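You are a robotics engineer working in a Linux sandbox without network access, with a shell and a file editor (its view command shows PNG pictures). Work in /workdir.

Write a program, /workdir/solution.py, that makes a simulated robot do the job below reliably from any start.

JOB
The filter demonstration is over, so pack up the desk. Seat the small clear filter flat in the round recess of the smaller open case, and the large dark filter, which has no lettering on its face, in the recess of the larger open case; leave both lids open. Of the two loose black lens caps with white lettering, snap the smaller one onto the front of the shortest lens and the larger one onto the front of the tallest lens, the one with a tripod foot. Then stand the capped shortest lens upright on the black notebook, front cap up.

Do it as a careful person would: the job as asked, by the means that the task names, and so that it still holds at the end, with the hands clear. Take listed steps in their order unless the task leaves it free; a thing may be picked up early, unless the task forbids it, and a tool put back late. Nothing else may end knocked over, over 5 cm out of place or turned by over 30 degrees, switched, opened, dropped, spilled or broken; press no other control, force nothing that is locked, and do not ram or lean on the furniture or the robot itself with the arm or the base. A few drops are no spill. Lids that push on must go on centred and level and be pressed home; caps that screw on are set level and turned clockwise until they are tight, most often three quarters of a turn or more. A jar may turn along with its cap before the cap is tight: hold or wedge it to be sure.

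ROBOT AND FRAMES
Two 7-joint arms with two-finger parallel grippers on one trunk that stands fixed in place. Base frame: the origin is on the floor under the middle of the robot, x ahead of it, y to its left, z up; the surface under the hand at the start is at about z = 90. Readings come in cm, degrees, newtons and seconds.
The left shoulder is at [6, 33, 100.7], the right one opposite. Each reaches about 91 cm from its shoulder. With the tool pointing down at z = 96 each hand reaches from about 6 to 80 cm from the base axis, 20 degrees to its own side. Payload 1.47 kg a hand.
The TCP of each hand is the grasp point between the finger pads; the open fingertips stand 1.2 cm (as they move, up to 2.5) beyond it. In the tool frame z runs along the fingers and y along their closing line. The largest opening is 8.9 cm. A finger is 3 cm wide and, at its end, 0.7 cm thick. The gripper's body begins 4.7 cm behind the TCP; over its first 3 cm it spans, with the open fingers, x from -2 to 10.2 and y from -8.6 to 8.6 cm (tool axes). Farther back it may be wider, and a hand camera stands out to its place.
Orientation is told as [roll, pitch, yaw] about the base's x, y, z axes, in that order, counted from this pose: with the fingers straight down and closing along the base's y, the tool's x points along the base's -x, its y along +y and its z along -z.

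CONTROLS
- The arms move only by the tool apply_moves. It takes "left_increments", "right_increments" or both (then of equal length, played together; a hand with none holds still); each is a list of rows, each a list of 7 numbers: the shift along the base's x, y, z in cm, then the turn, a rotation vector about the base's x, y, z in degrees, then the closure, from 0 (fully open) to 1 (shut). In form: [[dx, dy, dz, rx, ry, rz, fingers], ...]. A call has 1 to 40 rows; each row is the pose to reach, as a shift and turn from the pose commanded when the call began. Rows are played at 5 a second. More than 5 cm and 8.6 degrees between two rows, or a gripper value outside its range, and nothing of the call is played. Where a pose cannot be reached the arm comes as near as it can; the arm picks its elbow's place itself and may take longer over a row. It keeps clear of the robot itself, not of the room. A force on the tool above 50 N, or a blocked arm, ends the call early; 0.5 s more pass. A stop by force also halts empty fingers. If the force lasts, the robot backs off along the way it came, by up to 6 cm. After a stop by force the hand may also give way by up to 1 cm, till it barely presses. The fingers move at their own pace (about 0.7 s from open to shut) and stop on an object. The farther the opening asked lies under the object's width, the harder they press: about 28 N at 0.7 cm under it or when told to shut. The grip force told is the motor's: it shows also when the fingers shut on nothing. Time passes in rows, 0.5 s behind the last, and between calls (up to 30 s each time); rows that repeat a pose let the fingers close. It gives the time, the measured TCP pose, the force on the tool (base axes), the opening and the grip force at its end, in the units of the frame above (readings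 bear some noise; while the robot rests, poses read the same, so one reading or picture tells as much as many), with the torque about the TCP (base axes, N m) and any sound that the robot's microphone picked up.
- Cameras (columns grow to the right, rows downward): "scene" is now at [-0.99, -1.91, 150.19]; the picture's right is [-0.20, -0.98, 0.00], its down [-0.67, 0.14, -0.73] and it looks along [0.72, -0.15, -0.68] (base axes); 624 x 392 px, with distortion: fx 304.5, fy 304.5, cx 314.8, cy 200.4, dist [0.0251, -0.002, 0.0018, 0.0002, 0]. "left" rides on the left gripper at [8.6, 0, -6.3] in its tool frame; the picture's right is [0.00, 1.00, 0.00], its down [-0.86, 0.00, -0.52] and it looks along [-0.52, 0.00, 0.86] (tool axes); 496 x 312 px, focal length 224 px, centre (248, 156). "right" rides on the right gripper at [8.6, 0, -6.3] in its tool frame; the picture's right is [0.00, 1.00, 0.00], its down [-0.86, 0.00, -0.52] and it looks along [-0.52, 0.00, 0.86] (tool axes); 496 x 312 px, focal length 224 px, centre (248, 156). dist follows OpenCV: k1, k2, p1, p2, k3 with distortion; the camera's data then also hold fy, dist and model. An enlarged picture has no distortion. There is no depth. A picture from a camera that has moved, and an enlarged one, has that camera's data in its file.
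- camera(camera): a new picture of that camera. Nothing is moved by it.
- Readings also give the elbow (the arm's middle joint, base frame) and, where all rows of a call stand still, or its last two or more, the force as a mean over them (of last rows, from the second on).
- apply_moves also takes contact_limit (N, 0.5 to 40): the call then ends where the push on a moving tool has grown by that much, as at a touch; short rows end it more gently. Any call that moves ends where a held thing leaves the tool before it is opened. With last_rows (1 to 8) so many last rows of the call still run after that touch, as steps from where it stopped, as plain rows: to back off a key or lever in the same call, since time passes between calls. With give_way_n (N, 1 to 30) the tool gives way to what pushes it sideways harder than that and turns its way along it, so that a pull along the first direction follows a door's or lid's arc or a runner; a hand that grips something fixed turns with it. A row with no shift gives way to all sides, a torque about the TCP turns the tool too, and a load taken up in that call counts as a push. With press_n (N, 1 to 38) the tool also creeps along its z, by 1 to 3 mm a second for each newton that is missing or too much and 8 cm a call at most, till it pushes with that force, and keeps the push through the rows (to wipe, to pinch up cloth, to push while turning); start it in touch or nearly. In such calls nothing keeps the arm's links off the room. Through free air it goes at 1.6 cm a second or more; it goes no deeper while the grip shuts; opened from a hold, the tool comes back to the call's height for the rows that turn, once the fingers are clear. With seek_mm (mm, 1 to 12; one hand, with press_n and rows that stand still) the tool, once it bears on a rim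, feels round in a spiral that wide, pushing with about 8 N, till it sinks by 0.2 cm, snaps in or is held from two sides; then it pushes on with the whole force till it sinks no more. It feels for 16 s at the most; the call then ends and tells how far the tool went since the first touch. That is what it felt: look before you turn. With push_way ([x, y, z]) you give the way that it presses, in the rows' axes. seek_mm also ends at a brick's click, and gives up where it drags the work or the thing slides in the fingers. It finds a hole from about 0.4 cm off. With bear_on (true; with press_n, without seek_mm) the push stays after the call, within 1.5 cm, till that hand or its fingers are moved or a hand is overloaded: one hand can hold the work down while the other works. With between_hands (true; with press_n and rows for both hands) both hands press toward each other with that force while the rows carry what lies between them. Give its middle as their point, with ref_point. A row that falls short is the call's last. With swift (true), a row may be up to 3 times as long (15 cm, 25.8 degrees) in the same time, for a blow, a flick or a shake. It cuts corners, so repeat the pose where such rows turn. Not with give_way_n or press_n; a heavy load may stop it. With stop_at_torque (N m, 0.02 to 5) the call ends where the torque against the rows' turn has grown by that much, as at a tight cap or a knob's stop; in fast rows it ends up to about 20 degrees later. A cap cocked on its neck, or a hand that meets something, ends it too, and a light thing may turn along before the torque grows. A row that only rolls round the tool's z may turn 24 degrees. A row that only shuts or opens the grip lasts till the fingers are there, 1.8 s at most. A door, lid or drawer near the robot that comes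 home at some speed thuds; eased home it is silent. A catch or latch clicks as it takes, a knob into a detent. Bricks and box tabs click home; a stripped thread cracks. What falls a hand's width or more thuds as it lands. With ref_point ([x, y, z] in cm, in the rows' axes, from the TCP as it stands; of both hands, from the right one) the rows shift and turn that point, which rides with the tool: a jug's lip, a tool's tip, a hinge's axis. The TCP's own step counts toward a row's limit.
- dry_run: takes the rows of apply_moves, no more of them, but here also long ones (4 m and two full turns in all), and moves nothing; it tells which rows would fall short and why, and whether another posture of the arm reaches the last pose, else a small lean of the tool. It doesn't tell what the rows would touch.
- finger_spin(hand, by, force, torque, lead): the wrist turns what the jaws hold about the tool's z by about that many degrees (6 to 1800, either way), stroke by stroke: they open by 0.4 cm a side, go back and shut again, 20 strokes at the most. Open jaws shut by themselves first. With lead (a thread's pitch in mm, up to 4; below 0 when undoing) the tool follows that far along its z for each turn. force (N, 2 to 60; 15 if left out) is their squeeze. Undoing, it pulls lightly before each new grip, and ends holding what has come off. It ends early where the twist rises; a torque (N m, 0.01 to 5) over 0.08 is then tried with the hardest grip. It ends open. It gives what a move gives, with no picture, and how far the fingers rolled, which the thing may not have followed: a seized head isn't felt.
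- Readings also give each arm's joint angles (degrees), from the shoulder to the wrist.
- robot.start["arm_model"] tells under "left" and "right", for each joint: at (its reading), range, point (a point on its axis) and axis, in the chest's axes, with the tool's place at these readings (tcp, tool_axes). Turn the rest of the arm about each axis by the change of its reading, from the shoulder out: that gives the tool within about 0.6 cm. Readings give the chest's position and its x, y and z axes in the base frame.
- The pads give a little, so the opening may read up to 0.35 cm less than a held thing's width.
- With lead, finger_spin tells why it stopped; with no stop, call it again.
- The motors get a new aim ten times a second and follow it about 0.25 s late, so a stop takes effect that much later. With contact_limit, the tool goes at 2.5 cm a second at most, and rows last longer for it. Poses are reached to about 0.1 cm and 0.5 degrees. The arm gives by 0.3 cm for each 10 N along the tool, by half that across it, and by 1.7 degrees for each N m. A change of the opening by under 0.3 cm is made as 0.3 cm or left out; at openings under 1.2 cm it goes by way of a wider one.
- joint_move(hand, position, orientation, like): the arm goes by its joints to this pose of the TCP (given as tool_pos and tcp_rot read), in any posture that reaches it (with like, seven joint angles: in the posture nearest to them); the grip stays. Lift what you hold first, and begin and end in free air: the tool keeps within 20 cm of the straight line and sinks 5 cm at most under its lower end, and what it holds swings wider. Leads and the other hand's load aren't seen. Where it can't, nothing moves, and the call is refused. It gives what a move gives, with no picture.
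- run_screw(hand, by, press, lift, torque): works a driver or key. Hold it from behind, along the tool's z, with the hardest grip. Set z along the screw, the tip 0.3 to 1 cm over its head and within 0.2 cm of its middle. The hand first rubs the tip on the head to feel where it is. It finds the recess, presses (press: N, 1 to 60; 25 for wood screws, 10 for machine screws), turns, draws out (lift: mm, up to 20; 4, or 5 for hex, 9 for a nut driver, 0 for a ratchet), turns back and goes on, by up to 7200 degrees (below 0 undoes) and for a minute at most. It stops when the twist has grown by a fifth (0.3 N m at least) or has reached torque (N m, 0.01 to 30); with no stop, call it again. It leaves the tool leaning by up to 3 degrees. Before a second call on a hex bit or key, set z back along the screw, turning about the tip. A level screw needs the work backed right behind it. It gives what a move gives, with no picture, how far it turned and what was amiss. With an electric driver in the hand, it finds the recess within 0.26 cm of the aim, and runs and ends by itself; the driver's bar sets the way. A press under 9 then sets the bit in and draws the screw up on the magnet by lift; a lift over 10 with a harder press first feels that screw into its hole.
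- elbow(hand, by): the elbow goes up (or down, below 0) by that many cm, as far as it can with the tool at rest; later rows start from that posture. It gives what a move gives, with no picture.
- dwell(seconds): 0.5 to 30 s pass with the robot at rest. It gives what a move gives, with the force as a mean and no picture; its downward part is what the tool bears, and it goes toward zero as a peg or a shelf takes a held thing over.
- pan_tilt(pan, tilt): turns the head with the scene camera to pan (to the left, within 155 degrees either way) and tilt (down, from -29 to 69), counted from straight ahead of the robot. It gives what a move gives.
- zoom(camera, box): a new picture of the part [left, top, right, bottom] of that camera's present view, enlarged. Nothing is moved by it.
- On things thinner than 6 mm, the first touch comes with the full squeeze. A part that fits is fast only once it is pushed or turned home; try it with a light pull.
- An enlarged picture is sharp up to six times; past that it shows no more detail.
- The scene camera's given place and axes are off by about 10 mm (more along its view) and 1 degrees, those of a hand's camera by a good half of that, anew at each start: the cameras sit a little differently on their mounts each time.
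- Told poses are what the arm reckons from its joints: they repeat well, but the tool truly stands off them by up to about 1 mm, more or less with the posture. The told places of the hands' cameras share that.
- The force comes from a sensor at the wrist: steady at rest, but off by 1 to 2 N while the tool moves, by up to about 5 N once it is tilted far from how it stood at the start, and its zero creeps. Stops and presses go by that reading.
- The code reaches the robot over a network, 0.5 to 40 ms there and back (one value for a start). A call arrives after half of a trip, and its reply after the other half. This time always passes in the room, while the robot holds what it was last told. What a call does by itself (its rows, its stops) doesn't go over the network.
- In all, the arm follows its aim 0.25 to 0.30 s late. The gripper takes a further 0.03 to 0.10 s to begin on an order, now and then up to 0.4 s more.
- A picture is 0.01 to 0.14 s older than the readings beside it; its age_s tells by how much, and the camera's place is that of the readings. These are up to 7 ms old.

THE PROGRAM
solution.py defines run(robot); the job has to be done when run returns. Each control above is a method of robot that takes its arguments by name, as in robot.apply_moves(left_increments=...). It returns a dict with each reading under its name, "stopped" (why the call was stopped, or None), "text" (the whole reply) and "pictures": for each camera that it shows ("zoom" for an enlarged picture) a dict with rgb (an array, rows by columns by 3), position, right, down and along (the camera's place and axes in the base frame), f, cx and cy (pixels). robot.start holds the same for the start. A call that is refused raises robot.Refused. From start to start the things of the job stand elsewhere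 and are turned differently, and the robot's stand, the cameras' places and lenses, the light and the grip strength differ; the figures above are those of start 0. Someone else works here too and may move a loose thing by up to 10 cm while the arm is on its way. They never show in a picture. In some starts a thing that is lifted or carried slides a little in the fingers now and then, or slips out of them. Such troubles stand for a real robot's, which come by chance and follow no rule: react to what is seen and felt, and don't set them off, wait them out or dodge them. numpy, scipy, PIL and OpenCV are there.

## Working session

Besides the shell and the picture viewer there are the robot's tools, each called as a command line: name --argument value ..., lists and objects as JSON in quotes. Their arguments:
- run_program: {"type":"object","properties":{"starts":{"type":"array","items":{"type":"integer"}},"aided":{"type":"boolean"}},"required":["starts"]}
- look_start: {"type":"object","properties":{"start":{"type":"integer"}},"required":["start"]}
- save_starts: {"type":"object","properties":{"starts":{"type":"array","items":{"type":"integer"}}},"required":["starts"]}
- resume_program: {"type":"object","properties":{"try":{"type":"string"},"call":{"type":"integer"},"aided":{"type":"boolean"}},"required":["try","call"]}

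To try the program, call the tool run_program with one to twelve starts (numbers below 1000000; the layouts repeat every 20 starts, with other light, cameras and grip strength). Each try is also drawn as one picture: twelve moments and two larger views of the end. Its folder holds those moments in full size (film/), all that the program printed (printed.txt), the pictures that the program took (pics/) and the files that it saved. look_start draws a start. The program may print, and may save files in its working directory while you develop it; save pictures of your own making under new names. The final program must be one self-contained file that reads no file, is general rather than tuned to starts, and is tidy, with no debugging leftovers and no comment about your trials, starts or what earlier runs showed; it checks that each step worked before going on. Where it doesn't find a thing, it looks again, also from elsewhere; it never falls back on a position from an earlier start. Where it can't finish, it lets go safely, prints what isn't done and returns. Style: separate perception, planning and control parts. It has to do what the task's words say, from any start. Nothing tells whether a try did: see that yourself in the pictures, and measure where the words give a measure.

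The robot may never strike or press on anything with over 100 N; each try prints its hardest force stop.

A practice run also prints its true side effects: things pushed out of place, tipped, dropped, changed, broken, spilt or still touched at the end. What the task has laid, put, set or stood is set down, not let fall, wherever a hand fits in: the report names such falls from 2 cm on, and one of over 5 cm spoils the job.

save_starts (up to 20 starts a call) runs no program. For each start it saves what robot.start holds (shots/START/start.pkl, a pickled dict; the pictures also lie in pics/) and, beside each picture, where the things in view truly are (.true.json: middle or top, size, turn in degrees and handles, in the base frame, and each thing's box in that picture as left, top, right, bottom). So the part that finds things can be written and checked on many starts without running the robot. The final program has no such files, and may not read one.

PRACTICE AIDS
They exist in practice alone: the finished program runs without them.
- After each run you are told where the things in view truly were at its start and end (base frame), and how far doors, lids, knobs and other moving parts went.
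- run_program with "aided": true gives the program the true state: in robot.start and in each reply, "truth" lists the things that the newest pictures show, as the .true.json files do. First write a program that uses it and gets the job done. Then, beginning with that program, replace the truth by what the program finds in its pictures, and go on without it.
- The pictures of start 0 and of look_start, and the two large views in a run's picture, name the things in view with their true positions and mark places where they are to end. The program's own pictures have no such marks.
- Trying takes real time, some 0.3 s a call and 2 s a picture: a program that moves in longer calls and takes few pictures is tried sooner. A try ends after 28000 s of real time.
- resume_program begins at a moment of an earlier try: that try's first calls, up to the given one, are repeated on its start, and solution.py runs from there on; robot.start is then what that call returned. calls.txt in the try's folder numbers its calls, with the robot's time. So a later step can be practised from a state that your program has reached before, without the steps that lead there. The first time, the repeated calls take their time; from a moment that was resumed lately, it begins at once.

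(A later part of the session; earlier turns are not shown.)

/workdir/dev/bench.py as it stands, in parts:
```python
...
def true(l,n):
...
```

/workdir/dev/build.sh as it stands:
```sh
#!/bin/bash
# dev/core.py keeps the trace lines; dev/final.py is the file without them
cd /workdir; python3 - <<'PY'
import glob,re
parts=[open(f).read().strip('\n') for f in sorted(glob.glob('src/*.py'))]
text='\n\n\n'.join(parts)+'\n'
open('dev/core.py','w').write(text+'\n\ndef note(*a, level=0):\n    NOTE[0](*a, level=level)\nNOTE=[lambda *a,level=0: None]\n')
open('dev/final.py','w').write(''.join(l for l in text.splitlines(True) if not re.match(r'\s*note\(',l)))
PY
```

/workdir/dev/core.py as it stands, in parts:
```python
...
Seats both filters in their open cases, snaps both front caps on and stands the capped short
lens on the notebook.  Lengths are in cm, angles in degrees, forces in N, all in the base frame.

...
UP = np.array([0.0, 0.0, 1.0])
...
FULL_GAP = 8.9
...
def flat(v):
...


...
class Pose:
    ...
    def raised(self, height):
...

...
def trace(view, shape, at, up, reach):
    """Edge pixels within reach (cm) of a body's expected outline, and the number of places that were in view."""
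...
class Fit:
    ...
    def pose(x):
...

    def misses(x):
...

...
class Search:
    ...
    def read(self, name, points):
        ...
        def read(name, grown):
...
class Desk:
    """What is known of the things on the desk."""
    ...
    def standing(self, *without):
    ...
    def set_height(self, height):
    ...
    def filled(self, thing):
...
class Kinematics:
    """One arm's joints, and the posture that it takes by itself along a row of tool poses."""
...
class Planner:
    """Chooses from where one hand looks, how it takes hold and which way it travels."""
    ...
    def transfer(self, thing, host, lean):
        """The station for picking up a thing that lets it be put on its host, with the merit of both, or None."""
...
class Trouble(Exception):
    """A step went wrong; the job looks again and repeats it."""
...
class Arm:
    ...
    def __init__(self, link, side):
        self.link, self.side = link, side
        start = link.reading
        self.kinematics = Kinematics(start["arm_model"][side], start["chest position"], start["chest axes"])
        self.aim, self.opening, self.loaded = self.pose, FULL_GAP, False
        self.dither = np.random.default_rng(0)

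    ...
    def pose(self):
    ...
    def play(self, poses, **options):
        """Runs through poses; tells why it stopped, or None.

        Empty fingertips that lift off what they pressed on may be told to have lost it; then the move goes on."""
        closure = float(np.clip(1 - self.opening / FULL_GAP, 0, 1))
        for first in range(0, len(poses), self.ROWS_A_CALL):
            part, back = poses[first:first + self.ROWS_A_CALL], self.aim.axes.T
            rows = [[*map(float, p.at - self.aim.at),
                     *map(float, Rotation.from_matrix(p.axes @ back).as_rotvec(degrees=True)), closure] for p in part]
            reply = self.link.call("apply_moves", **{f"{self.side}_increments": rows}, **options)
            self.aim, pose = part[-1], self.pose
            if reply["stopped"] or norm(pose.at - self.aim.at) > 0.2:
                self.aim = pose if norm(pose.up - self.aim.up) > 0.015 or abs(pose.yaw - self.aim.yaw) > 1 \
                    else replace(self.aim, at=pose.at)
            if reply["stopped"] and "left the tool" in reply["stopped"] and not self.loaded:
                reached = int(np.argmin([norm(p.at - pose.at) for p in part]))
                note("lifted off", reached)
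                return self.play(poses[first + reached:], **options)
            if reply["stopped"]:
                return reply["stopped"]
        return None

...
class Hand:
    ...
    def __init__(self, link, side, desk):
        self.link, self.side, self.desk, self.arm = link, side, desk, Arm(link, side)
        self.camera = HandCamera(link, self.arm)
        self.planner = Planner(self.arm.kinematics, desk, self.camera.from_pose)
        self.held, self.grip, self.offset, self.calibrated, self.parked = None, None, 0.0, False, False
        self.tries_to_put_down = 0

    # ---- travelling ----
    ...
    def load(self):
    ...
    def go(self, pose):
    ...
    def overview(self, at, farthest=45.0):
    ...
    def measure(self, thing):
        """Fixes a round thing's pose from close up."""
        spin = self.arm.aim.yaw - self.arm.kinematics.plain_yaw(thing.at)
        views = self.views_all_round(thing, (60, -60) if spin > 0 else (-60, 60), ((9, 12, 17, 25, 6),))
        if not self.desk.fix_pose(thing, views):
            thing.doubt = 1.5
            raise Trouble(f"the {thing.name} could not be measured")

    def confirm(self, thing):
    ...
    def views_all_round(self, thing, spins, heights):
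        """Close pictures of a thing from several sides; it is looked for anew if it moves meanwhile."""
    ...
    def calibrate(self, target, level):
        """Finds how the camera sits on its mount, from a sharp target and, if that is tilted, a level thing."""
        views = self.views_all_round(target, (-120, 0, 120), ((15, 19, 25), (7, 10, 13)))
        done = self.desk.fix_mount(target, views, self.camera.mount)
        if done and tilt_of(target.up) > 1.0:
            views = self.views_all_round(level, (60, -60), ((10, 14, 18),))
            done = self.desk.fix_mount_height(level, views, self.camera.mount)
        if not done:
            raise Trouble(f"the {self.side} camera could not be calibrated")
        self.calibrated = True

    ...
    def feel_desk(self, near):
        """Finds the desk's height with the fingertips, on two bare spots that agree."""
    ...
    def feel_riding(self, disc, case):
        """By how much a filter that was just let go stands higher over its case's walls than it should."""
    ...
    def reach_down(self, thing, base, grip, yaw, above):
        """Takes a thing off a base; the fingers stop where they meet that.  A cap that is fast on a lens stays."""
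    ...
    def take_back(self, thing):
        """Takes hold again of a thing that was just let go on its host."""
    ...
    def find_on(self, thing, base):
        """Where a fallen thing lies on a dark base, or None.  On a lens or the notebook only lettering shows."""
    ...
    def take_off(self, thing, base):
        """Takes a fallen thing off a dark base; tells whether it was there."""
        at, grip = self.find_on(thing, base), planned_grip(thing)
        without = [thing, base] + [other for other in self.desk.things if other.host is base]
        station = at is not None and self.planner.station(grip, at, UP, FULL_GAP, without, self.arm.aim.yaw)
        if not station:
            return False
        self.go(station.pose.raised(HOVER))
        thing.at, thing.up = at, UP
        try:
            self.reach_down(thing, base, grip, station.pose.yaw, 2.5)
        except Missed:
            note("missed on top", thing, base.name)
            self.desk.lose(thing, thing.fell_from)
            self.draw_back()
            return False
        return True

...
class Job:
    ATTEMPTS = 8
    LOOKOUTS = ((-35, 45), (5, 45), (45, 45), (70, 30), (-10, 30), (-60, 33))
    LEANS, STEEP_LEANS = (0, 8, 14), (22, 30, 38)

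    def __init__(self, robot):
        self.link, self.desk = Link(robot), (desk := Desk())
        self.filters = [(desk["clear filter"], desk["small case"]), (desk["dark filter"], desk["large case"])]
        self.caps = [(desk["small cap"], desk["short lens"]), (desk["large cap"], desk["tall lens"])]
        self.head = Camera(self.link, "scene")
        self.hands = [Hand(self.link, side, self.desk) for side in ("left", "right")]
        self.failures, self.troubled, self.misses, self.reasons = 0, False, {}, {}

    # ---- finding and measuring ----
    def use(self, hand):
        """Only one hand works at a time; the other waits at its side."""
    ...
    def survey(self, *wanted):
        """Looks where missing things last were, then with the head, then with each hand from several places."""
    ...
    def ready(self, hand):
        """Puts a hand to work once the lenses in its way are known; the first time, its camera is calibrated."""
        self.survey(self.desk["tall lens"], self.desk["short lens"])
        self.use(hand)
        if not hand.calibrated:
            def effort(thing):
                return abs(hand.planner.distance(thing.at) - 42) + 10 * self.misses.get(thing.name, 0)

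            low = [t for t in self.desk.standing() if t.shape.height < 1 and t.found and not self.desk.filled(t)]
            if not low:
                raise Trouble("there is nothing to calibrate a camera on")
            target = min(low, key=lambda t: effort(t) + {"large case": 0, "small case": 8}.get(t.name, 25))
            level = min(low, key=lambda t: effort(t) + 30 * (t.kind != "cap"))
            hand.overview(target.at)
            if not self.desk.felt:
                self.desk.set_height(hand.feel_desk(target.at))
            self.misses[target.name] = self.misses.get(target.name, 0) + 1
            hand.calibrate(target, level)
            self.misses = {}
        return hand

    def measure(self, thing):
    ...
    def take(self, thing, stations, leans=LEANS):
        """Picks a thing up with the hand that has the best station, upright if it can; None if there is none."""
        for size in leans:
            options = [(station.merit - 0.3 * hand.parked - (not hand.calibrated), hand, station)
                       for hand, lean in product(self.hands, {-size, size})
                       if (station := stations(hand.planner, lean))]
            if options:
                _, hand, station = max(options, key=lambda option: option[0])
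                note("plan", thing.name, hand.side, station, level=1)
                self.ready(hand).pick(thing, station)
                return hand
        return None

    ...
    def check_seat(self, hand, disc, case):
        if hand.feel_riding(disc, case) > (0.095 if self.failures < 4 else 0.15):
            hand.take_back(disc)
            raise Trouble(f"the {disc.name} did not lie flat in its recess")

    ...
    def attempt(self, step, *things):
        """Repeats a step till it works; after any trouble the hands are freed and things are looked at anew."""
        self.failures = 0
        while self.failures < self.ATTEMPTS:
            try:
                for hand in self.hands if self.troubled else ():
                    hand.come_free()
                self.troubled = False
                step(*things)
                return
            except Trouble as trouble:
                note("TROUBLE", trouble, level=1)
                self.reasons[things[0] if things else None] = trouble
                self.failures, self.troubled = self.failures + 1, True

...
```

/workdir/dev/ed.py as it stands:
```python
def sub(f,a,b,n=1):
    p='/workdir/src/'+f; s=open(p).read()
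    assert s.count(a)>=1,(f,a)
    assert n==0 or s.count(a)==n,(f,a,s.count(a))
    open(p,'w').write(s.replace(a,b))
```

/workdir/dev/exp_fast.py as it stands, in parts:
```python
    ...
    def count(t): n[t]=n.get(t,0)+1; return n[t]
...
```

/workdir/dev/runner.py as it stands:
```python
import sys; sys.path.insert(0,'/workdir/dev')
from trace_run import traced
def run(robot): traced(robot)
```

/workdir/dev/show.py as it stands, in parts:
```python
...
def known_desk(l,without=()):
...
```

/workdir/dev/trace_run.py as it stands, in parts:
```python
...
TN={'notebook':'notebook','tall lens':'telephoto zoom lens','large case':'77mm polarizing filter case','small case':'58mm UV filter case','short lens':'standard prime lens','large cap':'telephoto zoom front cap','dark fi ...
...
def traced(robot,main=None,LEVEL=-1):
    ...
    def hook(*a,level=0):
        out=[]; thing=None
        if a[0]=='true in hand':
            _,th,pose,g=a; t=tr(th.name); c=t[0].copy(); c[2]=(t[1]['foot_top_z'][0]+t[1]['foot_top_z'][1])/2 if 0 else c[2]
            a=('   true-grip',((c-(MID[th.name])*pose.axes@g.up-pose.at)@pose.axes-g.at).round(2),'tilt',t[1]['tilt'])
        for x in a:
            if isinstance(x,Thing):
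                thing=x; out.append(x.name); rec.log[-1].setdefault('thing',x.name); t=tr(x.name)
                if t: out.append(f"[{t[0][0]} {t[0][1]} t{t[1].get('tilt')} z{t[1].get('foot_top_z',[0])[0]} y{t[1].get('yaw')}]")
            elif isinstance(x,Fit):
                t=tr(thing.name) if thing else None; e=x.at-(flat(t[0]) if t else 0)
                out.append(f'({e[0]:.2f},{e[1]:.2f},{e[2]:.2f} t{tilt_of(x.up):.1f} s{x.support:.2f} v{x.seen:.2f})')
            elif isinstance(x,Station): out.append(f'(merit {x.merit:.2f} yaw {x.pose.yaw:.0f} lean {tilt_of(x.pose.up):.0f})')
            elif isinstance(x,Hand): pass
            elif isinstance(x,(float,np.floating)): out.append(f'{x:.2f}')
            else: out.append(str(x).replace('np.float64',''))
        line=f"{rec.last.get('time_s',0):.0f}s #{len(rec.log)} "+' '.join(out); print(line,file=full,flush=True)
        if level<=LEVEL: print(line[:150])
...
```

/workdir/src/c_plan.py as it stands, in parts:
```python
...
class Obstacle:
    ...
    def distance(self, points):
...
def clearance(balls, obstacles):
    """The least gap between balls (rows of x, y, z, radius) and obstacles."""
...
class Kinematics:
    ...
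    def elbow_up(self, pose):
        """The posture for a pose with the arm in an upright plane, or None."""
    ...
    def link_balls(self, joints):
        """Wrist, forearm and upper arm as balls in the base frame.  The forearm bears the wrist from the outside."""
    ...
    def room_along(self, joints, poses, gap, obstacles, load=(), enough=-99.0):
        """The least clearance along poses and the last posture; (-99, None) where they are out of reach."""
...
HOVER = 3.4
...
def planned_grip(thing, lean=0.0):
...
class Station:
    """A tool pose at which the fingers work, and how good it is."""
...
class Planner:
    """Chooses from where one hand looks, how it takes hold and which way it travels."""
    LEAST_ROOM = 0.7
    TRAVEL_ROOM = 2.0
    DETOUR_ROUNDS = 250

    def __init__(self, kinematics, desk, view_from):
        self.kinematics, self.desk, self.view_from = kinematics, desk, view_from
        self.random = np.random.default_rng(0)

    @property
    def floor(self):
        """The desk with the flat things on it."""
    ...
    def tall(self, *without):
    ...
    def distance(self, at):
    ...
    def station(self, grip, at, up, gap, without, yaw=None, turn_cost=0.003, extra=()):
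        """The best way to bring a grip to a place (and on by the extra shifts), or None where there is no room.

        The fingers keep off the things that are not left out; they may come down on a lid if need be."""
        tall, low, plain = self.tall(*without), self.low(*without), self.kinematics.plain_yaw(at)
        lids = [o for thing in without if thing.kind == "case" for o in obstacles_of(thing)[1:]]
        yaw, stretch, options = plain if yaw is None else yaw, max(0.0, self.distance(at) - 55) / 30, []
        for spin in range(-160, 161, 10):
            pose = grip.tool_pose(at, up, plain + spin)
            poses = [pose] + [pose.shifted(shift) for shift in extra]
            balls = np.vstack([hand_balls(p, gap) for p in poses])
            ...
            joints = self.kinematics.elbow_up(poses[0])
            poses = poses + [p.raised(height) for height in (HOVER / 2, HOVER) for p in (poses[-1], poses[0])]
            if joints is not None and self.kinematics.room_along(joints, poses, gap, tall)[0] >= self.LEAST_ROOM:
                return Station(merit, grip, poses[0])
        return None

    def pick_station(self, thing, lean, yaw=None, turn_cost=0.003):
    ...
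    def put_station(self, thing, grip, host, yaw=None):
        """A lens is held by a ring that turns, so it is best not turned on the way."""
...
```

```bash
cd /workdir && python3 - <<'E'
import glob,re
rows=[]
for f in sorted(glob.glob('runs/04[0-9]_*/trace.txt')+glob.glob('runs/03[5-9]_*/trace.txt')):
    L=open(f).read().splitlines(); end=[l for l in L if l.startswith('END')]
    if not end: continue
    for name in('clear filter','dark filter'):
        p=[l for l in L if f'probe {name}' in l]
        if not p: continue
        m=re.search(name+r': \[(.*?)\] t(\d+)/(\d+) z\[(.*?)\]',end[0])
        if m: rows.append((float(p[-1].split()[-1]),name[0],m[2],m[4],f.split('/')[1],[l.split()[-1] for l in p[:-1]]))
import collections
c=collections.Counter((r[0],r[1],r[2],r[3]) for r in rows)
for k in sorted(c): print(k,c[k])
print([ (r[4],r[1],r[5]) for r in rows if r[5]])
E
```

```text
(-0.06, 'c', '0', '90.3, 91.0') 1
(-0.01, 'c', '0', '90.3, 91.0') 1
(-0.01, 'd', '0', '90.3, 90.8') 1
(-0.0, 'c', '0', '90.3, 91.0') 4
(0.01, 'c', '0', '90.3, 91.0') 10
(0.01, 'd', '0', '90.3, 90.8') 2
(0.02, 'c', '0', '90.3, 91.0') 8
(0.02, 'd', '0', '90.3, 90.8') 5
(0.03, 'c', '0', '90.3, 91.0') 10
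(0.03, 'd', '0', '90.3, 90.8') 8
(0.04, 'c', '0', '90.3, 91.0') 7
(0.04, 'c', '1', '90.3, 91.2') 1
(0.04, 'd', '0', '90.3, 90.8') 11
(0.05, 'c', '0', '90.3, 91.0') 5
(0.05, 'd', '0', '90.3, 90.8') 12
(0.06, 'c', '0', '90.3, 91.0') 1
(0.06, 'd', '0', '90.3, 90.8') 7
(0.07, 'c', '0', '90.3, 91.0') 1
(0.07, 'c', '1', '90.3, 91.1') 1
(0.07, 'd', '0', '90.3, 90.8') 3
(0.07, 'd', '1', '90.3, 90.9') 1
(0.08, 'c', '1', '90.3, 91.1') 1
(0.08, 'd', '1', '90.3, 90.9') 1
(0.09, 'c', '1', '90.3, 91.2') 1
(0.09, 'd', '1', '90.3, 90.9') 2
(0.14, 'd', '0', '90.0, 90.5') 1
[('037_start87', 'c', ['0.11']), ('037_start95', 'd', ['0.34']), ('039_start80', 'c', ['0.04']), ('039_start82', 'c', ['0.12']), ('040_start99', 'c', ['0.14']), ('041_start86', 'c', ['0.01', '0.02']), ('041_start86', 'd', ['0.11', '0.08', '0.19']), ('041_start87', 'c', ['0.03', '0.21', '0.18']), ('041_start87', 'd', ['0.06', '0.06']), ('041_start88', 'c', ['0.02', '0.00', '0.11']), ('041_start88', 'd', ['0.04', '0.12', '0.11']), ('041_start98', 'c', ['0.01', '0.02']), ('041_start98', 'd', ['0.05', '0.01']), ('042_start89', 'd', ['0.11']), ('043_start41', 'd', ['0.12']), ('043_start65', 'd', ['0.14']), ('043_start89', 'c', ['0.18']), ('047_start1001', 'd', ['0.11'])]
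```

```bash
cd /workdir && grep -n "TROUBLE\|measured tall\|recognise tall\|lost\|confirmed tall" runs/049_start1038/trace.txt | cut -c1-190 | head -50
```

```text
85:160s #21 recognise tall lens [52.06 14.98 90.07] 0.90 1.00
87:165s #22 recognise tall lens [51.91 15.04 90.08] 0.79 1.00
88:165s #22 measured tall lens [52.0 15.0 t0 z90.8 y-90.0] (-0.31,0.12,90.07 t1.1 s0.56 v1.00) (0.04,0.01,90.02 t0.0 s0.41 v1.00)
89:165s #22 TROUBLE the tall lens could not be measured
101:181s #24 recognise tall lens [52.07 14.98 90.06] 0.91 1.00
103:186s #25 recognise tall lens [51.9  15.07 90.07] 0.80 1.00
104:186s #25 measured tall lens [52.0 15.0 t0 z90.8 y-90.0] (-0.35,0.17,90.05 t1.2 s0.47 v1.00) (0.06,0.01,90.02 t0.0 s0.37 v1.00)
105:186s #25 TROUBLE the tall lens could not be measured
113:203s #27 recognise tall lens [52.06 14.91 90.1 ] 0.90 1.00
115:209s #28 recognise tall lens [52.   15.   90.11] 0.92 1.00
116:209s #28 measured tall lens [52.0 15.0 t0 z90.8 y-90.0] (-0.04,0.04,90.04 t0.4 s0.85 v1.00) (0.05,-0.05,90.02 t0.0 s0.91 v1.00)
267:426s #57 TROUBLE the right arm did not arrive: stopped in row 2 (right hand): the held thing left the tool; the commanded pose is now the measured one
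485:819s #93 recognise tall lens [52.07 14.99 90.06] 0.91 1.00
487:825s #94 recognise tall lens [51.89 15.07 90.09] 0.82 1.00
488:825s #94 measured tall lens [52.0 15.0 t0 z90.8 y-90.0] (-0.36,0.18,90.05 t1.3 s0.48 v1.00) (0.06,0.01,90.02 t0.0 s0.38 v1.00)
489:825s #94 TROUBLE the tall lens could not be measured
496:834s #96 recognise tall lens [52.07 14.96 90.08] 0.91 1.00
498:840s #97 recognise tall lens [51.9  15.06 90.08] 0.83 1.00
499:840s #97 measured tall lens [52.0 15.0 t0 z90.8 y-90.0] (-0.35,0.16,90.07 t1.3 s0.48 v1.00) (0.06,0.00,90.02 t0.0 s0.38 v1.00)
500:840s #97 TROUBLE the tall lens could not be measured
504:856s #99 recognise tall lens [52.07 14.94 90.11] 0.90 1.00
506:862s #100 recognise tall lens [52.   14.98 90.1 ] 0.91 1.00
507:862s #100 measured tall lens [52.0 15.0 t0 z90.8 y-90.0] (-0.04,0.01,90.06 t0.3 s0.90 v1.00) (0.05,-0.04,90.04 t0.0 s0.91 v1.00)
528:913s #105 confirmed tall lens [52.0 15.0 t0 z90.8 y-90.0] (0.03,0.06,90.05 t0.0 s0.82 v0.64)
```

```bash
cd /workdir && grep -n "mount\|desk height\|desk felt" runs/049_start1038/trace.txt | cut -c1-200; grep -n "measured\|confirmed" runs/049_start1038/trace.txt | cut -c1-160 | head -24; for f in runs/04[0-9]_*/trace.txt runs/03[5-9]_*/trace.txt; do if grep -q "clear filter: .* z\[90.3, 91.2\]" $f; then echo $f; grep "probe clear\|touches clear" $f | cut -c1-260; fi; done
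```

```text
22:42s #2 desk felt [37. -4. 93.] 0.00
25:62s #2 desk felt [ 37. -20.  93.] 0.01
26:62s #2 desk height 90.01
39:84s #8 mount [ 0.627 -0.321  0.394 -0.004 -0.     0.003] large case [54.0 -12.8 t4 z90.0 y91.0] (-0.07,-0.05,90.33 t3.5 s1.00 v1.00)
44:98s #10 mount height large cap [38.0 15.0 t0 z90.0 y-90.0] (0.12,-0.05,89.69 t0.0 s1.00 v1.00)
68:136s #17 mount [-0.339 -0.107 -0.015  0.004  0.006  0.005] large case [54.0 -12.8 t4 z90.0 y91.0] (0.03,-0.04,90.33 t3.5 s0.97 v1.00)
73:145s #19 mount height small cap [37.0 -29.0 t0 z90.0 y-90.0] (0.05,-0.02,89.70 t0.0 s1.00 v1.00)
88:165s #22 measured tall lens [52.0 15.0 t0 z90.8 y-90.0] (-0.31,0.12,90.07 t1.1 s0.56 v1.00) (0.04,0.01,90.02 t0.0 s0.41 v1.00)
89:165s #22 TROUBLE the tall lens could not be measured
104:186s #25 measured tall lens [52.0 15.0 t0 z90.8 y-90.0] (-0.35,0.17,90.05 t1.2 s0.47 v1.00) (0.06,0.01,90.02 t0.0 s0.37 v1.00)
105:186s #25 TROUBLE the tall lens could not be measured
116:209s #28 measured tall lens [52.0 15.0 t0 z90.8 y-90.0] (-0.04,0.04,90.04 t0.4 s0.85 v1.00) (0.05,-0.05,90.02 t0.0 s0.91 v1.00)
129:232s #31 measured large cap [38.0 15.0 t0 z90.0 y-90.0] (-0.08,0.06,90.02 t1.0 s0.67 v1.00) (-0.06,0.08,90.01 t0.0 s0.72 v1.00)
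143:255s #34 measured small cap [37.0 -29.0 t0 z90.0 y-90.0] (0.02,-0.00,90.01 t2.6 s1.00 v1.00) (0.03,-0.02,89.99 t0.0 s1.00 v1.00)
157:272s #37 measured dark filter [39.0 -13.0 t0 z90.0 y-90.0] (0.05,-0.03,90.04 t1.3 s0.98 v1.00) (0.04,-0.01,90.02 t0.0 s0.99 v1.00)
174:289s #40 measured small case [64.4 -5.5 t0 z90.0 y-176.0] (0.06,-0.01,90.34 t0.3 s0.97 v1.00) (0.06,-0.01,90.34 t0.0 s0.96 v1.00)
191:305s #43 measured large case [54.0 -12.8 t4 z90.0 y91.0] (0.03,-0.05,90.65 t3.8 s1.00 v1.00) (-0.00,-0.07,90.34 t0.0 s0.60 v1.00)
195:317s #44 confirmed large case [54.0 -12.8 t4 z90.0 y91.0] (0.02,-0.05,90.64 t3.8 s1.00 v1.00)
213:351s #47 measured small case [64.4 -5.5 t0 z90.0 y-176.0] (0.11,0.03,90.37 t0.4 s1.00 v1.00) (0.11,0.03,90.35 t0.0 s1.00 v1.00)
228:370s #50 measured large case [52.5 -16.5 t0 z90.0 y91.0] (0.05,0.01,90.36 t0.1 s1.00 v1.00) (0.05,0.01,90.35 t0.0 s1.00 v1.00)
245:387s #53 measured small case [64.4 -5.5 t0 z90.0 y-176.0] (0.12,0.03,90.33 t0.3 s1.00 v1.00) (0.12,0.03,90.33 t0.0 s1.00 v1.00)
257:405s #56 measured clear filter [42.0 0.7 t0 z90.0 y-147.0] (0.07,-0.02,90.01 t1.4 s0.94 v1.00) (0.07,-0.01,90.00 t0.0 s0.92 v1.00)
261:413s #57 confirmed clear filter [42.0 0.7 t0 z90.0 y-147.0] (0.05,-0.02,90.00 t0.0 s0.88 v1.00)
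267:426s #57 TROUBLE the right arm did not arrive: stopped in row 2 (right hand): the held thing left the tool; the commanded pose is now the measured one
284:447s #61 measured clear filter [41.9 0.6 t0 z90.0 y-145.0] (0.09,0.01,90.03 t1.1 s0.99 v1.00) (0.09,0.02,90.02 t0.0 s0.93 v1.00)
301:464s #64 measured small case [64.4 -5.5 t0 z90.0 y-176.0] (0.12,0.02,90.38 t0.5 s1.00 v1.00) (0.12,0.02,90.36 t0.0 s1.00 v1.00)
316:484s #67 measured large case [52.5 -16.5 t0 z90.0 y91.0] (0.03,-0.00,90.36 t0.0 s1.00 v1.00) (0.03,-0.00,90.35 t0.0 s1.00 v1.00)
333:502s #70 measured small case [64.4 -5.5 t0 z90.0 y-176.0] (0.11,0.03,90.37 t0.3 s1.00 v1.00) (0.11,0.03,90.35 t0.0 s1.00 v1.00)
345:520s #73 measured clear filter [41.9 0.6 t0 z90.0 y-145.0] (0.13,0.01,90.02 t2.2 s0.91 v1.00) (0.11,0.02,90.01 t0.0 s0.94 v1.00)
349:528s #74 confirmed clear filter [41.9 0.6 t0 z90.0 y-145.0] (0.11,0.02,90.01 t0.0 s0.93 v1.00)
357:545s #75 confirmed small case [64.4 -5.5 t0 z90.0 y-176.0] (0.13,0.01,90.35 t0.0 s1.00 v0.68)
runs/049_start1034/trace.txt
332s #41 touches clear filter [[-0.01, -0.02, 0.02], [-0.09, 0.12, 0.03], [-0.11, -0.09, 0.09], [0.12, -0.11, 0.04], [0.11, 0.08, 0.03]] -> [0.04 0.02 0.03]
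353s #41 probe clear filter 0.36 0.73 0.09
runs/035_start205/trace.txt
runs/039_start96/trace.txt
1112s #129 touches clear filter [[-0.03, 0.02, -0.03], [-0.04, -0.12, -0.04], [0.17, 0.01, -0.12], [0.01, 0.11, -0.05], [-0.09, -0.0, -0.05]] -> [ 0.17  0.01 -0.12]
1131s #129 probe clear filter 0.17 0.50 0.04
```

```bash
cd /workdir && sed -n 1,17p src/b1_views.py; sed -n 138,213p src/b1_views.py
```

```text
# ======================================================================================
# Perception: pictures
# ======================================================================================

class Mount:
    """How a camera truly sits against its told place: a shift (cm) and a turn (rad) in its own axes.

    The gains undo its colour cast; they bring the desk in a first picture to the colour of wood."""
    WOOD = np.array([1.0, 0.86, 0.53])

    def __init__(self, picture):
        colours = cv2.GaussianBlur(np.asarray(picture["rgb"], np.float32), (0, 0), 1.5).reshape(-1, 3)
        warmth = colours[:, 0] - colours[:, 2]
        desk = np.median(colours[warmth >= np.percentile(warmth, 95)], axis=0) + 1
        self.error, self.gains = np.zeros(6), np.float32(self.WOOD * desk[0] / desk)


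WARMTH, WARMTH_FLOOR = 3.0, 15.0


def trace(view, shape, at, up, reach):
    """Edge pixels within reach (cm) of a body's expected outline, and the number of places that were in view."""
    contours, _ = cv2.findContours(shape.mask(view, at, up), cv2.RETR_EXTERNAL, cv2.CHAIN_APPROX_NONE)
    line = max(contours, key=len)[:, 0].astype(float) if contours else np.empty((0, 2))
    if len(line) < 30:
        return np.empty((0, 2)), 0
    line = gaussian_filter1d(line, max(1.5, len(line) / 200), axis=0, mode="wrap")
    along = np.roll(line, -1, 0) - np.roll(line, 1, 0)
    picked = np.linspace(0, len(line), EDGE_POINTS, endpoint=False).astype(int)
    line, along = line[picked], along[picked] / np.linalg.norm(along[picked], axis=1, keepdims=True)
    lighter = along[:, ::-1] * ([1, -1] if shape.hollow else [-1, 1])

    span = max(1.5, reach * view.f / view.depth(at + shape.height * up))
    offsets = np.arange(-np.ceil(span) - 3, np.ceil(span) + 3.1, 0.5)
    pixels = line[:, None] + offsets[:, None] * lighter[:, None]
    colours = np.where(view.covered[..., None] > 0, np.nan, view.rgb).astype(np.float32)
    strips = np.mean([view.sample(colours, pixels + side * along[:, None]) for side in (-1, 0, 1)], 0)
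    seen = ~np.isnan(strips).any((1, 2))
    if not seen.any():
        return np.empty((0, 2)), 0
    line, lighter = line[seen], lighter[seen]
    red, green, blue = np.moveaxis(gaussian_filter1d(strips[seen], 1.0, axis=1), -1, 0)
    light, warmth = (red + green) / 2, np.maximum(red - blue, 0) * shape.low
    level = np.log(light + EDGE_FLOOR) + WARMTH * warmth / (red + blue + WARMTH_FLOOR)

    rows = np.arange(len(line))[:, None]
    rise = (level[:, 6:] - level[:, :-6])[:, 3:-3]
    best = (rise * (1 - 0.3 * (offsets[6:-6] / offsets[-7]) ** 2)).argmax(1)
    near = best[:, None] + 6 + np.arange(-4, 5)
    slope = np.maximum(np.gradient(light + 2 * warmth, axis=1)[rows, near], 0) ** 2
    found = (slope * offsets[near]).sum(1) / (slope.sum(1) + 1e-9)
    sharp = rise[rows[:, 0], best] > EDGE_STEP
    return (line + found[:, None] * lighter)[sharp], int(seen.sum())


@dataclass(frozen=True)
class Fit:
    """A round body's pose, the share of its outline in view, and the least share of that in any view that fits."""
    at: np.ndarray
    up: np.ndarray
    seen: float = 0.0
    support: float = 0.0


def fit(shape, views, at, up=UP, height=0.02, tilt=0.05, reaches=(0.6, 0.3, 0.12, 0.08), mount=None):
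    """Fits a body to its outlines.  Its height and tilt may be off by about so much; a given mount is fitted too."""
    prior = np.r_[at, up[:2], np.zeros(6 if mount else 0)]
    spread = np.r_[9, 9, height, [np.radians(tilt)] * 2, [0.6] * 3, [0.012] * 3][:len(prior)]
    state = np.r_[at, up[:2], mount.error if mount else []]

    def pose(x):
        return x[:3], np.r_[x[3:5], np.sqrt(max(0.1, 1 - x[3:5] @ x[3:5]))]

    def misses(x):
        return np.concatenate([shape.miss(*view.rays(edge, x[5:] if mount else None), *pose(x))
                               for view, (edge, _) in zip(views, traces)])

    for reach in reaches:
        traces = [trace(view, shape, *pose(state), reach) for view in views]
        if sum(len(edge) for edge, _ in traces) < 20:
            return Fit(at, up)
        for scale in (reach / 2, reach / 4, reach / 6, reach / 6):
            miss = misses(state)
            slopes = np.column_stack([(misses(state + 1e-4 * step) - miss) / 1e-4 for step in np.eye(len(state))])
            weighted = slopes.T / (1 + (miss / scale) ** 2) / max(0.07, reach / 2) ** 2
            state = state - np.linalg.solve(weighted @ slopes + np.diag(spread ** -2),
                                            weighted @ miss + (state - prior) / spread ** 2)
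        if mount:
            mount.error = state[5:]
    seen = np.array([count for _, count in traces])
    close = np.split(np.abs(misses(state)) < max(0.1, reaches[-1] / 2), np.cumsum([len(e) for e, _ in traces])[:-1])
    support = min((part.sum() / count for part, count in zip(close, seen) if count > 20), default=0.0)
    return Fit(*pose(state), seen.mean() / EDGE_POINTS, support)
```

```bash
cd /workdir/dev && cat > cal_stats.py <<'E'
import glob,re,pickle,numpy as np
rows=[]
for f in sorted(glob.glob('/workdir/runs/04[0-9]_*/trace.txt')+glob.glob('/workdir/runs/03[7-9]_*/trace.txt')):
    side=None; cur={}
    for l in open(f):
        m=re.search(r' go (left|right) ',l)
        if m: side=m[1]
        m=re.search(r' mount \[.*?\] (\w+ \w+) \[(\S+) (\S+) t(\d+)',l)
        if m:
            d=np.hypot(float(m[2])-6,float(m[3])-(33 if side=='left' else -33)); cur[side]=[f.split('/')[-2],side,m[1],round(d),int(m[4]),[],[]]; rows.append(cur[side])
        m=re.search(r' measured (tall lens|large cap|small cap|short lens) \[\S+ \S+ t0 z90.[08].*\] \(.*\) \((\S+?),(\S+?),\S+ t\S+ s(\S+) ',l)
        if m and side in cur: cur[side][5].append(float(m[4])); cur[side][6].append(np.hypot(float(m[2]),float(m[3])))
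import collections
g=collections.defaultdict(list)
for r in rows:
    if r[5]: g[(r[2],min(r[3]//6*6,72),r[4]>1)].append((np.min(r[5]),np.median(r[6])))
for k in sorted(g):
    a=np.array(g[k]); print(k,len(a),'min support',np.sort(a[:,0])[:4].round(2),'median',np.median(a[:,0]).round(2),'err',a[:,1].mean().round(3))
E
python3 cal_stats.py
```

```text
('large case', 36, False) 4 min support [0.76 0.78 0.79 0.82] median 0.78 err 0.06
('large case', 42, False) 4 min support [0.79 0.81 0.84 0.86] median 0.82 err 0.059
('large case', 48, False) 8 min support [0.74 0.78 0.79 0.8 ] median 0.82 err 0.062
('large case', 48, True) 6 min support [0.82 0.83 0.83 0.84] median 0.84 err 0.099
('large case', 54, False) 27 min support [0.76 0.76 0.78 0.78] median 0.83 err 0.063
('large case', 54, True) 10 min support [0.69 0.73 0.82 0.83] median 0.84 err 0.067
('large case', 60, False) 26 min support [0.76 0.76 0.78 0.78] median 0.83 err 0.049
('large case', 60, True) 11 min support [0.77 0.83 0.84 0.84] median 0.86 err 0.052
('large case', 66, True) 5 min support [0.37 0.83 0.85 0.86] median 0.85 err 0.058
('small case', 42, False) 4 min support [0.78 0.8  0.91 0.94] median 0.86 err 0.054
('small case', 54, False) 1 min support [0.86] median 0.86 err 0.083
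```

```bash
cd /workdir/dev && PYTHONPATH=. python3 - <<'E'
from ed import sub
sub('c_plan.py','''            poses = poses + [p.raised(height) for height in (HOVER / 2, HOVER) for p in (poses[-1], poses[0])]
            if joints is not None and self.kinematics.room_along(joints, poses, gap, tall)[0] >= self.LEAST_ROOM:
                return Station(merit, grip, poses[0])
''','''            poses = poses + [p.raised(height) for height in (HOVER / 2, HOVER + 1.5) for p in (poses[-1], poses[0])]
            if joints is not None and self.kinematics.room_along(joints, poses, gap, tall)[0] >= self.LEAST_ROOM \\
                    and (room := clearance(self.kinematics.link_balls(joints), tall)) >= self.LINK_ROOM:
                return Station(merit + min(room - 3.0, 0.0), grip, poses[0])
''')
sub('c_plan.py','''    LEAST_ROOM = 0.7
''','''    LEAST_ROOM = 0.7
    LINK_ROOM = 1.4
''')
sub('d_control.py','''            if reply["stopped"] and "left the tool" in''','''            for complaint in (key for key in reply if "leant on" in key):
                raise Trouble(complaint)
            if reply["stopped"] and "left the tool" in''')
sub('e_hand.py','''        at, grip = self.find_on(thing, base), planned_grip(thing)
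        without = [thing, base] + [other for other in self.desk.things if other.host is base]
        station = at is not None and self.planner.station(grip, at, UP, FULL_GAP, without, self.arm.aim.yaw)
        if not station:
            return False
        self.go(station.pose.raised(HOVER))
        thing.at, thing.up = at, UP
        try:
            self.reach_down(thing, base, grip, station.pose.yaw, 2.5)
''','''        at = self.find_on(thing, base)
        without = [thing, base] + [other for other in self.desk.things if other.host is base]
        stations = (self.planner.station(planned_grip(thing, lean), at, UP, FULL_GAP, without, self.arm.aim.yaw)
                    for lean in (0, -8, 8, -14, 14) if at is not None)
        if not (station := next(filter(None, stations), None)):
            return False
        self.go(station.pose.raised(HOVER))
        thing.at, thing.up = at, UP
        try:
            self.reach_down(thing, base, station.grip, station.pose.yaw, 2.5)
''')
sub('e_hand.py','''        self.tries_to_put_down = 0
''','''        self.tries_to_put_down, self.misfits, self.targets = 0, 0, []
''')
sub('e_hand.py','''            thing.doubt = 1.5
            raise Trouble(f"the {thing.name} could not be measured")
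''','''            thing.doubt, self.misfits = 1.5, self.misfits + (not thing.fallen)
            raise Trouble(f"the {thing.name} could not be measured")
        self.misfits = 0
''')
sub('e_hand.py','''        views = self.views_all_round(target, (-120, 0, 120), ((15, 19, 25), (7, 10, 13)))
''','''        self.calibrated, self.misfits, self.targets = False, 0, self.targets + [target]
        views = self.views_all_round(target, (-120, 0, 120), ((15, 19, 25), (7, 10, 13)))
''')
sub('f_job.py','''        """Puts a hand to work once the lenses in its way are known; the first time, its camera is calibrated."""
        self.survey(self.desk["tall lens"], self.desk["short lens"])
        self.use(hand)
        if not hand.calibrated:
            def effort(thing):
                return abs(hand.planner.distance(thing.at) - 42) + 10 * self.misses.get(thing.name, 0)

            low = [t for t in self.desk.standing() if t.shape.height < 1 and t.found and not self.desk.filled(t)]
            if not low:
                raise Trouble("there is nothing to calibrate a camera on")
            target = min(low, key=lambda t: effort(t) + {"large case": 0, "small case": 8}.get(t.name, 25))
            level = min(low, key=lambda t: effort(t) + 30 * (t.kind != "cap"))
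            hand.overview(target.at)
            if not self.desk.felt:
                self.desk.set_height(hand.feel_desk(target.at))
            self.misses[target.name] = self.misses.get(target.name, 0) + 1
            hand.calibrate(target, level)
            self.misses = {}
        return hand
''','''        """Puts a hand to work once the lenses in its way are known.

        Its camera is calibrated the first time, and again when its pictures keep disagreeing with one another."""
        def effort(thing):
            return abs(hand.planner.distance(thing.at) - 42) + 12 * hand.targets.count(thing)

        self.survey(self.desk["tall lens"], self.desk["short lens"])
        self.use(hand)
        low = [t for t in self.desk.standing() if t.shape.height < 1 and t.found and not self.desk.filled(t)]
        if low and (not hand.calibrated or hand.misfits > 1):
            target = min(low, key=lambda t: effort(t) + {"large case": 0, "small case": 8}.get(t.name, 25))
            level = min(low, key=lambda t: effort(t) + 30 * (t.kind != "cap"))
            hand.overview(target.at)
            if not self.desk.felt:
                self.desk.set_height(hand.feel_desk(target.at))
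            hand.calibrate(target, level)
        if not hand.calibrated:
            raise Trouble("there is nothing to calibrate a camera on")
        return hand
''')
sub('f_job.py','''        self.failures, self.troubled, self.misses, self.reasons = 0, False, {}, {}
''','''        self.failures, self.bad_seats, self.ways_tried, self.troubled, self.reasons = 0, 0, [], False, {}
''')
sub('f_job.py','''        """Picks a thing up with the hand that has the best station, upright if it can; None if there is none."""
        for size in leans:
            options = [(station.merit - 0.3 * hand.parked - (not hand.calibrated), hand, station)
                       for hand, lean in product(self.hands, {-size, size})
                       if (station := stations(hand.planner, lean))]
            if options:
                _, hand, station = max(options, key=lambda option: option[0])
''','''        """Picks a thing up with the hand that has the best station, upright if it can; None if there is none.

        A way that has been tried three times in this step makes room for another."""
        for patience, size in product((3, np.inf), leans):
            options = [(station.merit - 0.3 * hand.parked - (not hand.calibrated), hand, station)
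                       for hand, lean in product(self.hands, {-size, size})
                       if self.ways_tried.count((hand, lean)) < patience and (station := stations(hand.planner, lean))]
            if options:
                _, hand, station = max(options, key=lambda option: option[0])
                self.ways_tried.append((hand, station.grip.lean))
''')
sub('f_job.py','''        if hand.feel_riding(disc, case) > (0.095 if self.failures < 4 else 0.15):
            hand.take_back(disc)
''','''        if hand.feel_riding(disc, case) > 0.065 + 0.02 * self.bad_seats:
            self.bad_seats += 1
            hand.take_back(disc)
''')
sub('f_job.py','''        self.failures = 0
        while''','''        self.failures, self.bad_seats, self.ways_tried = 0, 0, []
        while''')
sub('f_job.py','ATTEMPTS = 8','ATTEMPTS = 12')
E
cd .. && cp dev/core.py dev/core_old.py; git -C /workdir status >/dev/null 2>&1; bash dev/build.sh; grep -n "failures" src/*.py; ls shots | head -50 | tr '\n' ' '; python3 -c "
import json;d=json.load(open('/workdir/shots/12/pics/000_scene.true.json')) if 0 else 0
import glob;print(glob.glob('/workdir/shots/12/*'),glob.glob('/workdir/shots/12/*/*'))"
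```

```text
src/f_job.py:16:        self.failures, self.bad_seats, self.ways_tried, self.troubled, self.reasons = 0, 0, [], False, {}
src/f_job.py:52:                self.use(hand).overview(hand.direction(outward + (0, 14, -14)[self.failures % 3]), farthest)
src/f_job.py:80:        hand = self.ready(second if self.failures % 3 == 2 and second.planner.distance(thing.at) < 68 else first)
src/f_job.py:186:        if self.failures and host.kind == "case":
src/f_job.py:235:        self.failures, self.bad_seats, self.ways_tried = 0, 0, []
src/f_job.py:236:        while self.failures < self.ATTEMPTS:
src/f_job.py:246:                self.failures, self.troubled = self.failures + 1, True
0 1 10 100 101 102 103 104 105 106 107 108 109 11 110 111 112 113 114 115 116 117 118 119 12 120 121 122 123 124 125 126 127 128 129 13 130 131 132 133 134 135 136 137 138 139 14 140 141 142 ['/workdir/shots/12/start.pkl', '/workdir/shots/12/pics'] ['/workdir/shots/12/pics/000_scene.png', '/workdir/shots/12/pics/000_left.json', '/workdir/shots/12/pics/000_left.png', '/workdir/shots/12/pics/000_scene.json', '/workdir/shots/12/pics/000_scene.true.json', '/workdir/shots/12/pics/000_right.true.json', '/workdir/shots/12/pics/000_right.png', '/workdir/shots/12/pics/000_left.true.json', '/workdir/shots/12/pics/000_right.json']
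```

```bash
cd /workdir/dev && PYTHONPATH=. python3 - <<'E'
from ed import sub
sub('d_control.py','''            for complaint in (key for key in reply if "leant on" in key):
                raise Trouble(complaint)
''','''            if complaints := [key for key in reply if "leant on" in key]:
                raise Trouble(complaints[0])
''')
E
cd .. && bash dev/build.sh; cd dev; cat > feas.py <<'E'
import re,importlib.util
from show import *
import core as new
spec=importlib.util.spec_from_file_location('old',sorted(glob.glob('/workdir/dev/core_prev.py'))[0]); old=importlib.util.module_from_spec(spec); sys.modules['old']=old; spec.loader.exec_module(old)
runs={}
for f in sorted(glob.glob('/workdir/runs/0[34]*_start*/trace.txt')):
    t=open(f).read(); m=re.search(r'#(\d+) plan clear filter',t)
    if m and 'plan short lens' in t: runs[int(f.split('start')[1].split('/')[0])%20]=(f,int(m[1]))
for k in sorted(runs):
    f,n=runs[k]; l=pickle.load(open(f.replace('trace.txt','log.pkl'),'rb'))[n-1]; st=pickle.load(open(f'/workdir/shots/{k}/start.pkl','rb'))
    line=[]
    for a,b in(('clear filter','small case'),('dark filter','large case'),('small cap','short lens'),('large cap','tall lens'),('short lens','notebook')):
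        res=[]
        for M in(old,new):
            D=M.Desk()
            for t in D.things:
                x=l['T'].get(TN.get(t.name))
                if x:
                    c=np.array(x.get('top',x.get('centre')),float); t.at=flat(c)+(90+t.rest_height)*UP; t.doubt=.1
                    t.yaw=x['yaw']-(90 if t.kind=='case' else 0); t.foot_votes=t.foot_votes+5
            P={s:M.Planner(M.Kinematics(st['arm_model'][s],st['chest position'],st['chest axes']),D,None) for s in('left','right')}
            r='none'
            for size in(0,8,14):
                o=[(s.merit,h[0],le) for h in P for le in{-size,size} if (s:=P[h].transfer(D[a],D[b],le))]
                if o: m=max(o); r=f'{m[1]}{m[2]}:{m[0]:.1f}'; break
            res.append(r)
        line.append(res[0] if res[0]==res[1] else '['+'>'.join(res)+']')
    print(k,' '.join(line),flush=True)
E
python3 - <<'E'
import re
s=open('/workdir/runs/048_start220/solution.py').read()
open('/workdir/dev/core_prev.py','w').write(s)
E
python3 feas.py
```

```text
0 r0:4.0 r0:4.4 r0:3.7 l0:4.3 r0:3.9
1 l0:3.8 r0:4.1 l0:3.9 l0:4.2 r0:4.3
2 [l0:4.1>l0:2.6] r0:4.2 l0:4.0 l0:4.2 r0:4.3
3 l0:4.3 l0:4.1 r0:4.0 l0:4.2 r0:4.2
4 [r0:3.7>l0:3.5] r0:4.4 l0:3.8 l0:4.3 r0:4.0
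5 [l0:3.1>r0:2.5] r0:4.3 r0:4.0 l0:4.2 r0:4.1
6 [l0:3.9>l-8:3.1] r0:4.4 r0:3.9 l0:4.2 r0:4.1
7 [l0:3.7>l-8:2.9] r0:4.1 r0:3.7 l0:4.2 r0:4.3
8 l0:3.1 r0:4.4 l0:4.0 l0:4.2 r0:3.9
9 [l0:4.3>l-8:4.2] l0:4.3 l0:4.0 l0:4.3 l0:4.2
10 [l0:4.0>l-8:4.0] r0:4.4 l0:3.8 l0:4.3 r0:4.0
11 l0:4.3 r0:3.3 r0:3.9 l0:4.2 r0:4.3
12 l0:4.4 r0:3.3 r0:3.8 l8:4.2 r0:4.1
13 [l0:3.2>l-8:3.1] l0:4.2 l0:4.0 l0:4.2 r0:4.2
14 [l0:4.0>l0:3.7] r0:4.4 r0:3.7 l0:4.3 r0:3.9
15 l0:4.1 r0:4.2 l0:4.0 l0:4.2 r0:4.0
16 [l0:4.0>l-8:4.0] r0:4.3 r0:3.9 l0:4.2 r0:4.1
17 [l0:4.1>r0:3.9] r0:4.4 r0:3.9 l0:4.2 r0:4.1
18 r0:3.9 r0:4.4 r0:3.8 l0:4.3 r0:4.2
19 l0:3.9 r0:4.3 l0:3.8 l0:4.3 r0:3.9
```

```bash
cd /workdir/dev && cat > feas2.py <<'E'
import re
from show import *
runs={}
for f in sorted(glob.glob('/workdir/runs/0[34]*_start*/trace.txt')):
    t=open(f).read(); m=re.search(r'#(\d+) plan clear filter',t)
    if m and 'plan short lens' in t: runs[int(f.split('start')[1].split('/')[0])%20]=(f,int(m[1]))
Planner.LINK_ROOM=Planner.LEAST_ROOM=-3
for k in (2,4,5,6,7,9,10,13,14,16,17):
    f,n=runs[k]; l=pickle.load(open(f.replace('trace.txt','log.pkl'),'rb'))[n-1]; st=pickle.load(open(f'/workdir/shots/{k}/start.pkl','rb'))
    D=known_desk(l)
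    for t in D.things: t.doubt=.1; t.foot_votes=t.foot_votes+5
    K=Kinematics(st['arm_model']['left'],st['chest position'],st['chest axes']); P=Planner(K,D,None); o=[]
    for lean in(0,-8):
        a=P.pick_station(D['clear filter'],lean); b=P.put_station(D['clear filter'],planned_grip(D['clear filter'],lean),D['small case'])
        for s in(a,b):
            if not s: o.append(None); continue
            j=K.elbow_up(s.pose); bl=K.link_balls(j); d=np.min([ob.distance(bl[:,:3])-bl[:,3] for ob in P.tall()],0); o.append((round(d.min(),1),int(d.argmin()),round(j[3])))
    print(k,D['small case'].at[:2].round(),D['tall lens'].at[:2].round(),str(o).replace('np.float64',''))
E
python3 feas2.py; cd ..; grep -h "plan .* filter" runs/0[34]*/trace.txt | grep -o "\(clear\|dark\) filter\|lean.*" | paste - - | sort | uniq -c
```

```text
2 [66. 20.] [52. 30.] [((8.9), 17, 131), ((1.5), 18, 82), ((8.7), 17, 123), ((3.2), 20, 69)]
4 [66.  1.] [47. 20.] [((2.8), 17, 123), ((3.1), 23, 55), ((3.9), 11, 116), ((2.2), 23, 50)]
5 [58. 11.] [52. 25.] [((15.5), 17, 136), ((0.6), 11, 99), ((15.5), 17, 129), ((1.5), 11, 89)]
6 [65. 15.] [52. 20.] [((7.6), 17, 135), ((1.0), 0, 80), ((5.9), 17, 128), ((2.3), 1, 70)]
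7 [71. 15.] [57. 25.] [((14.8), 17, 126), ((1.3), 19, 57), ((14.5), 17, 119), ((2.3), 19, 52)]
9 [34. 73.] [23. 65.] [((11.4), 42, 168), ((0.7), 11, 117), ((9.5), 42, 164), ((2.7), 11, 109)]
10 [60. 13.] [47. 20.] [((9.9), 17, 131), ((1.1), 10, 95), ((10.1), 11, 124), ((2.8), 1, 88)]
13 [57. 20.] [52. 35.] [((17.2), 17, 136), ((1.2), 11, 108), ((17.2), 11, 130), ((2.3), 11, 99)]
14 [66. 10.] [47. 15.] [((10.5), 17, 141), ((2.7), 2, 71), ((9.7), 17, 135), ((3.4), 3, 55)]
16 [62.  6.] [52. 20.] [((16.2), 18, 110), ((1.4), 18, 78), ((17.5), 20, 102), ((3.4), 19, 66)]
17 [60.  2.] [52. 20.] [((8.6), 11, 104), ((2.3), 19, 79), ((7.9), 18, 97), ((3.5), 20, 66)]
    104 clear filter	lean 0)
      1 clear filter	lean 14)
      1 clear filter	lean 23)
      2 clear filter	lean 4)
      4 clear filter	lean 8)
    112 dark filter	lean 0)
     13 dark filter	lean 1)
      1 dark filter	lean 2)
      3 dark filter	lean 4)
      1 dark filter	lean 6)
      4 dark filter	lean 7)
      7 dark filter	lean 8)
      1 dark filter	lean 9)
```

```bash
cd /workdir/dev && PYTHONPATH=. python3 - <<'E'
from ed import sub
sub('c_plan.py','''>= self.LEAST_ROOM \\
                    and (room := clearance(self.kinematics.link_balls(joints), tall)) >= self.LINK_ROOM:
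                return Station(merit + min(room - 3.0, 0.0), grip, poses[0])
''','''>= self.LEAST_ROOM:
                under_arm = clearance(self.kinematics.link_balls(joints), tall)
                return Station(merit + min(under_arm / 2 - 1, 0.0), grip, poses[0])
''')
sub('c_plan.py','''    LINK_ROOM = 1.4
''','')
E
cd .. && bash dev/build.sh; cd dev; python3 feas.py | grep '\['; cd ..; cp dev/runner.py solution.py
```

```text
2 [l0:4.1>l0:3.9] r0:4.2 l0:4.0 l0:4.2 r0:4.3
4 [r0:3.7>l0:3.7] r0:4.4 l0:3.8 l0:4.3 r0:4.0
5 [l0:3.1>r0:2.5] r0:4.3 r0:4.0 l0:4.2 r0:4.1
6 [l0:3.9>l0:3.4] r0:4.4 r0:3.9 l0:4.2 r0:4.1
7 [l0:3.7>l0:3.4] r0:4.1 r0:3.7 l0:4.2 r0:4.3
9 [l0:4.3>l-8:4.3] l0:4.3 l0:4.0 l0:4.3 l0:4.2
10 [l0:4.0>l0:3.5] r0:4.4 l0:3.8 l0:4.3 r0:4.0
13 [l0:3.2>l0:2.8] l0:4.2 l0:4.0 l0:4.2 r0:4.2
16 [l0:4.0>l0:3.7] r0:4.3 r0:3.9 l0:4.2 r0:4.1
```

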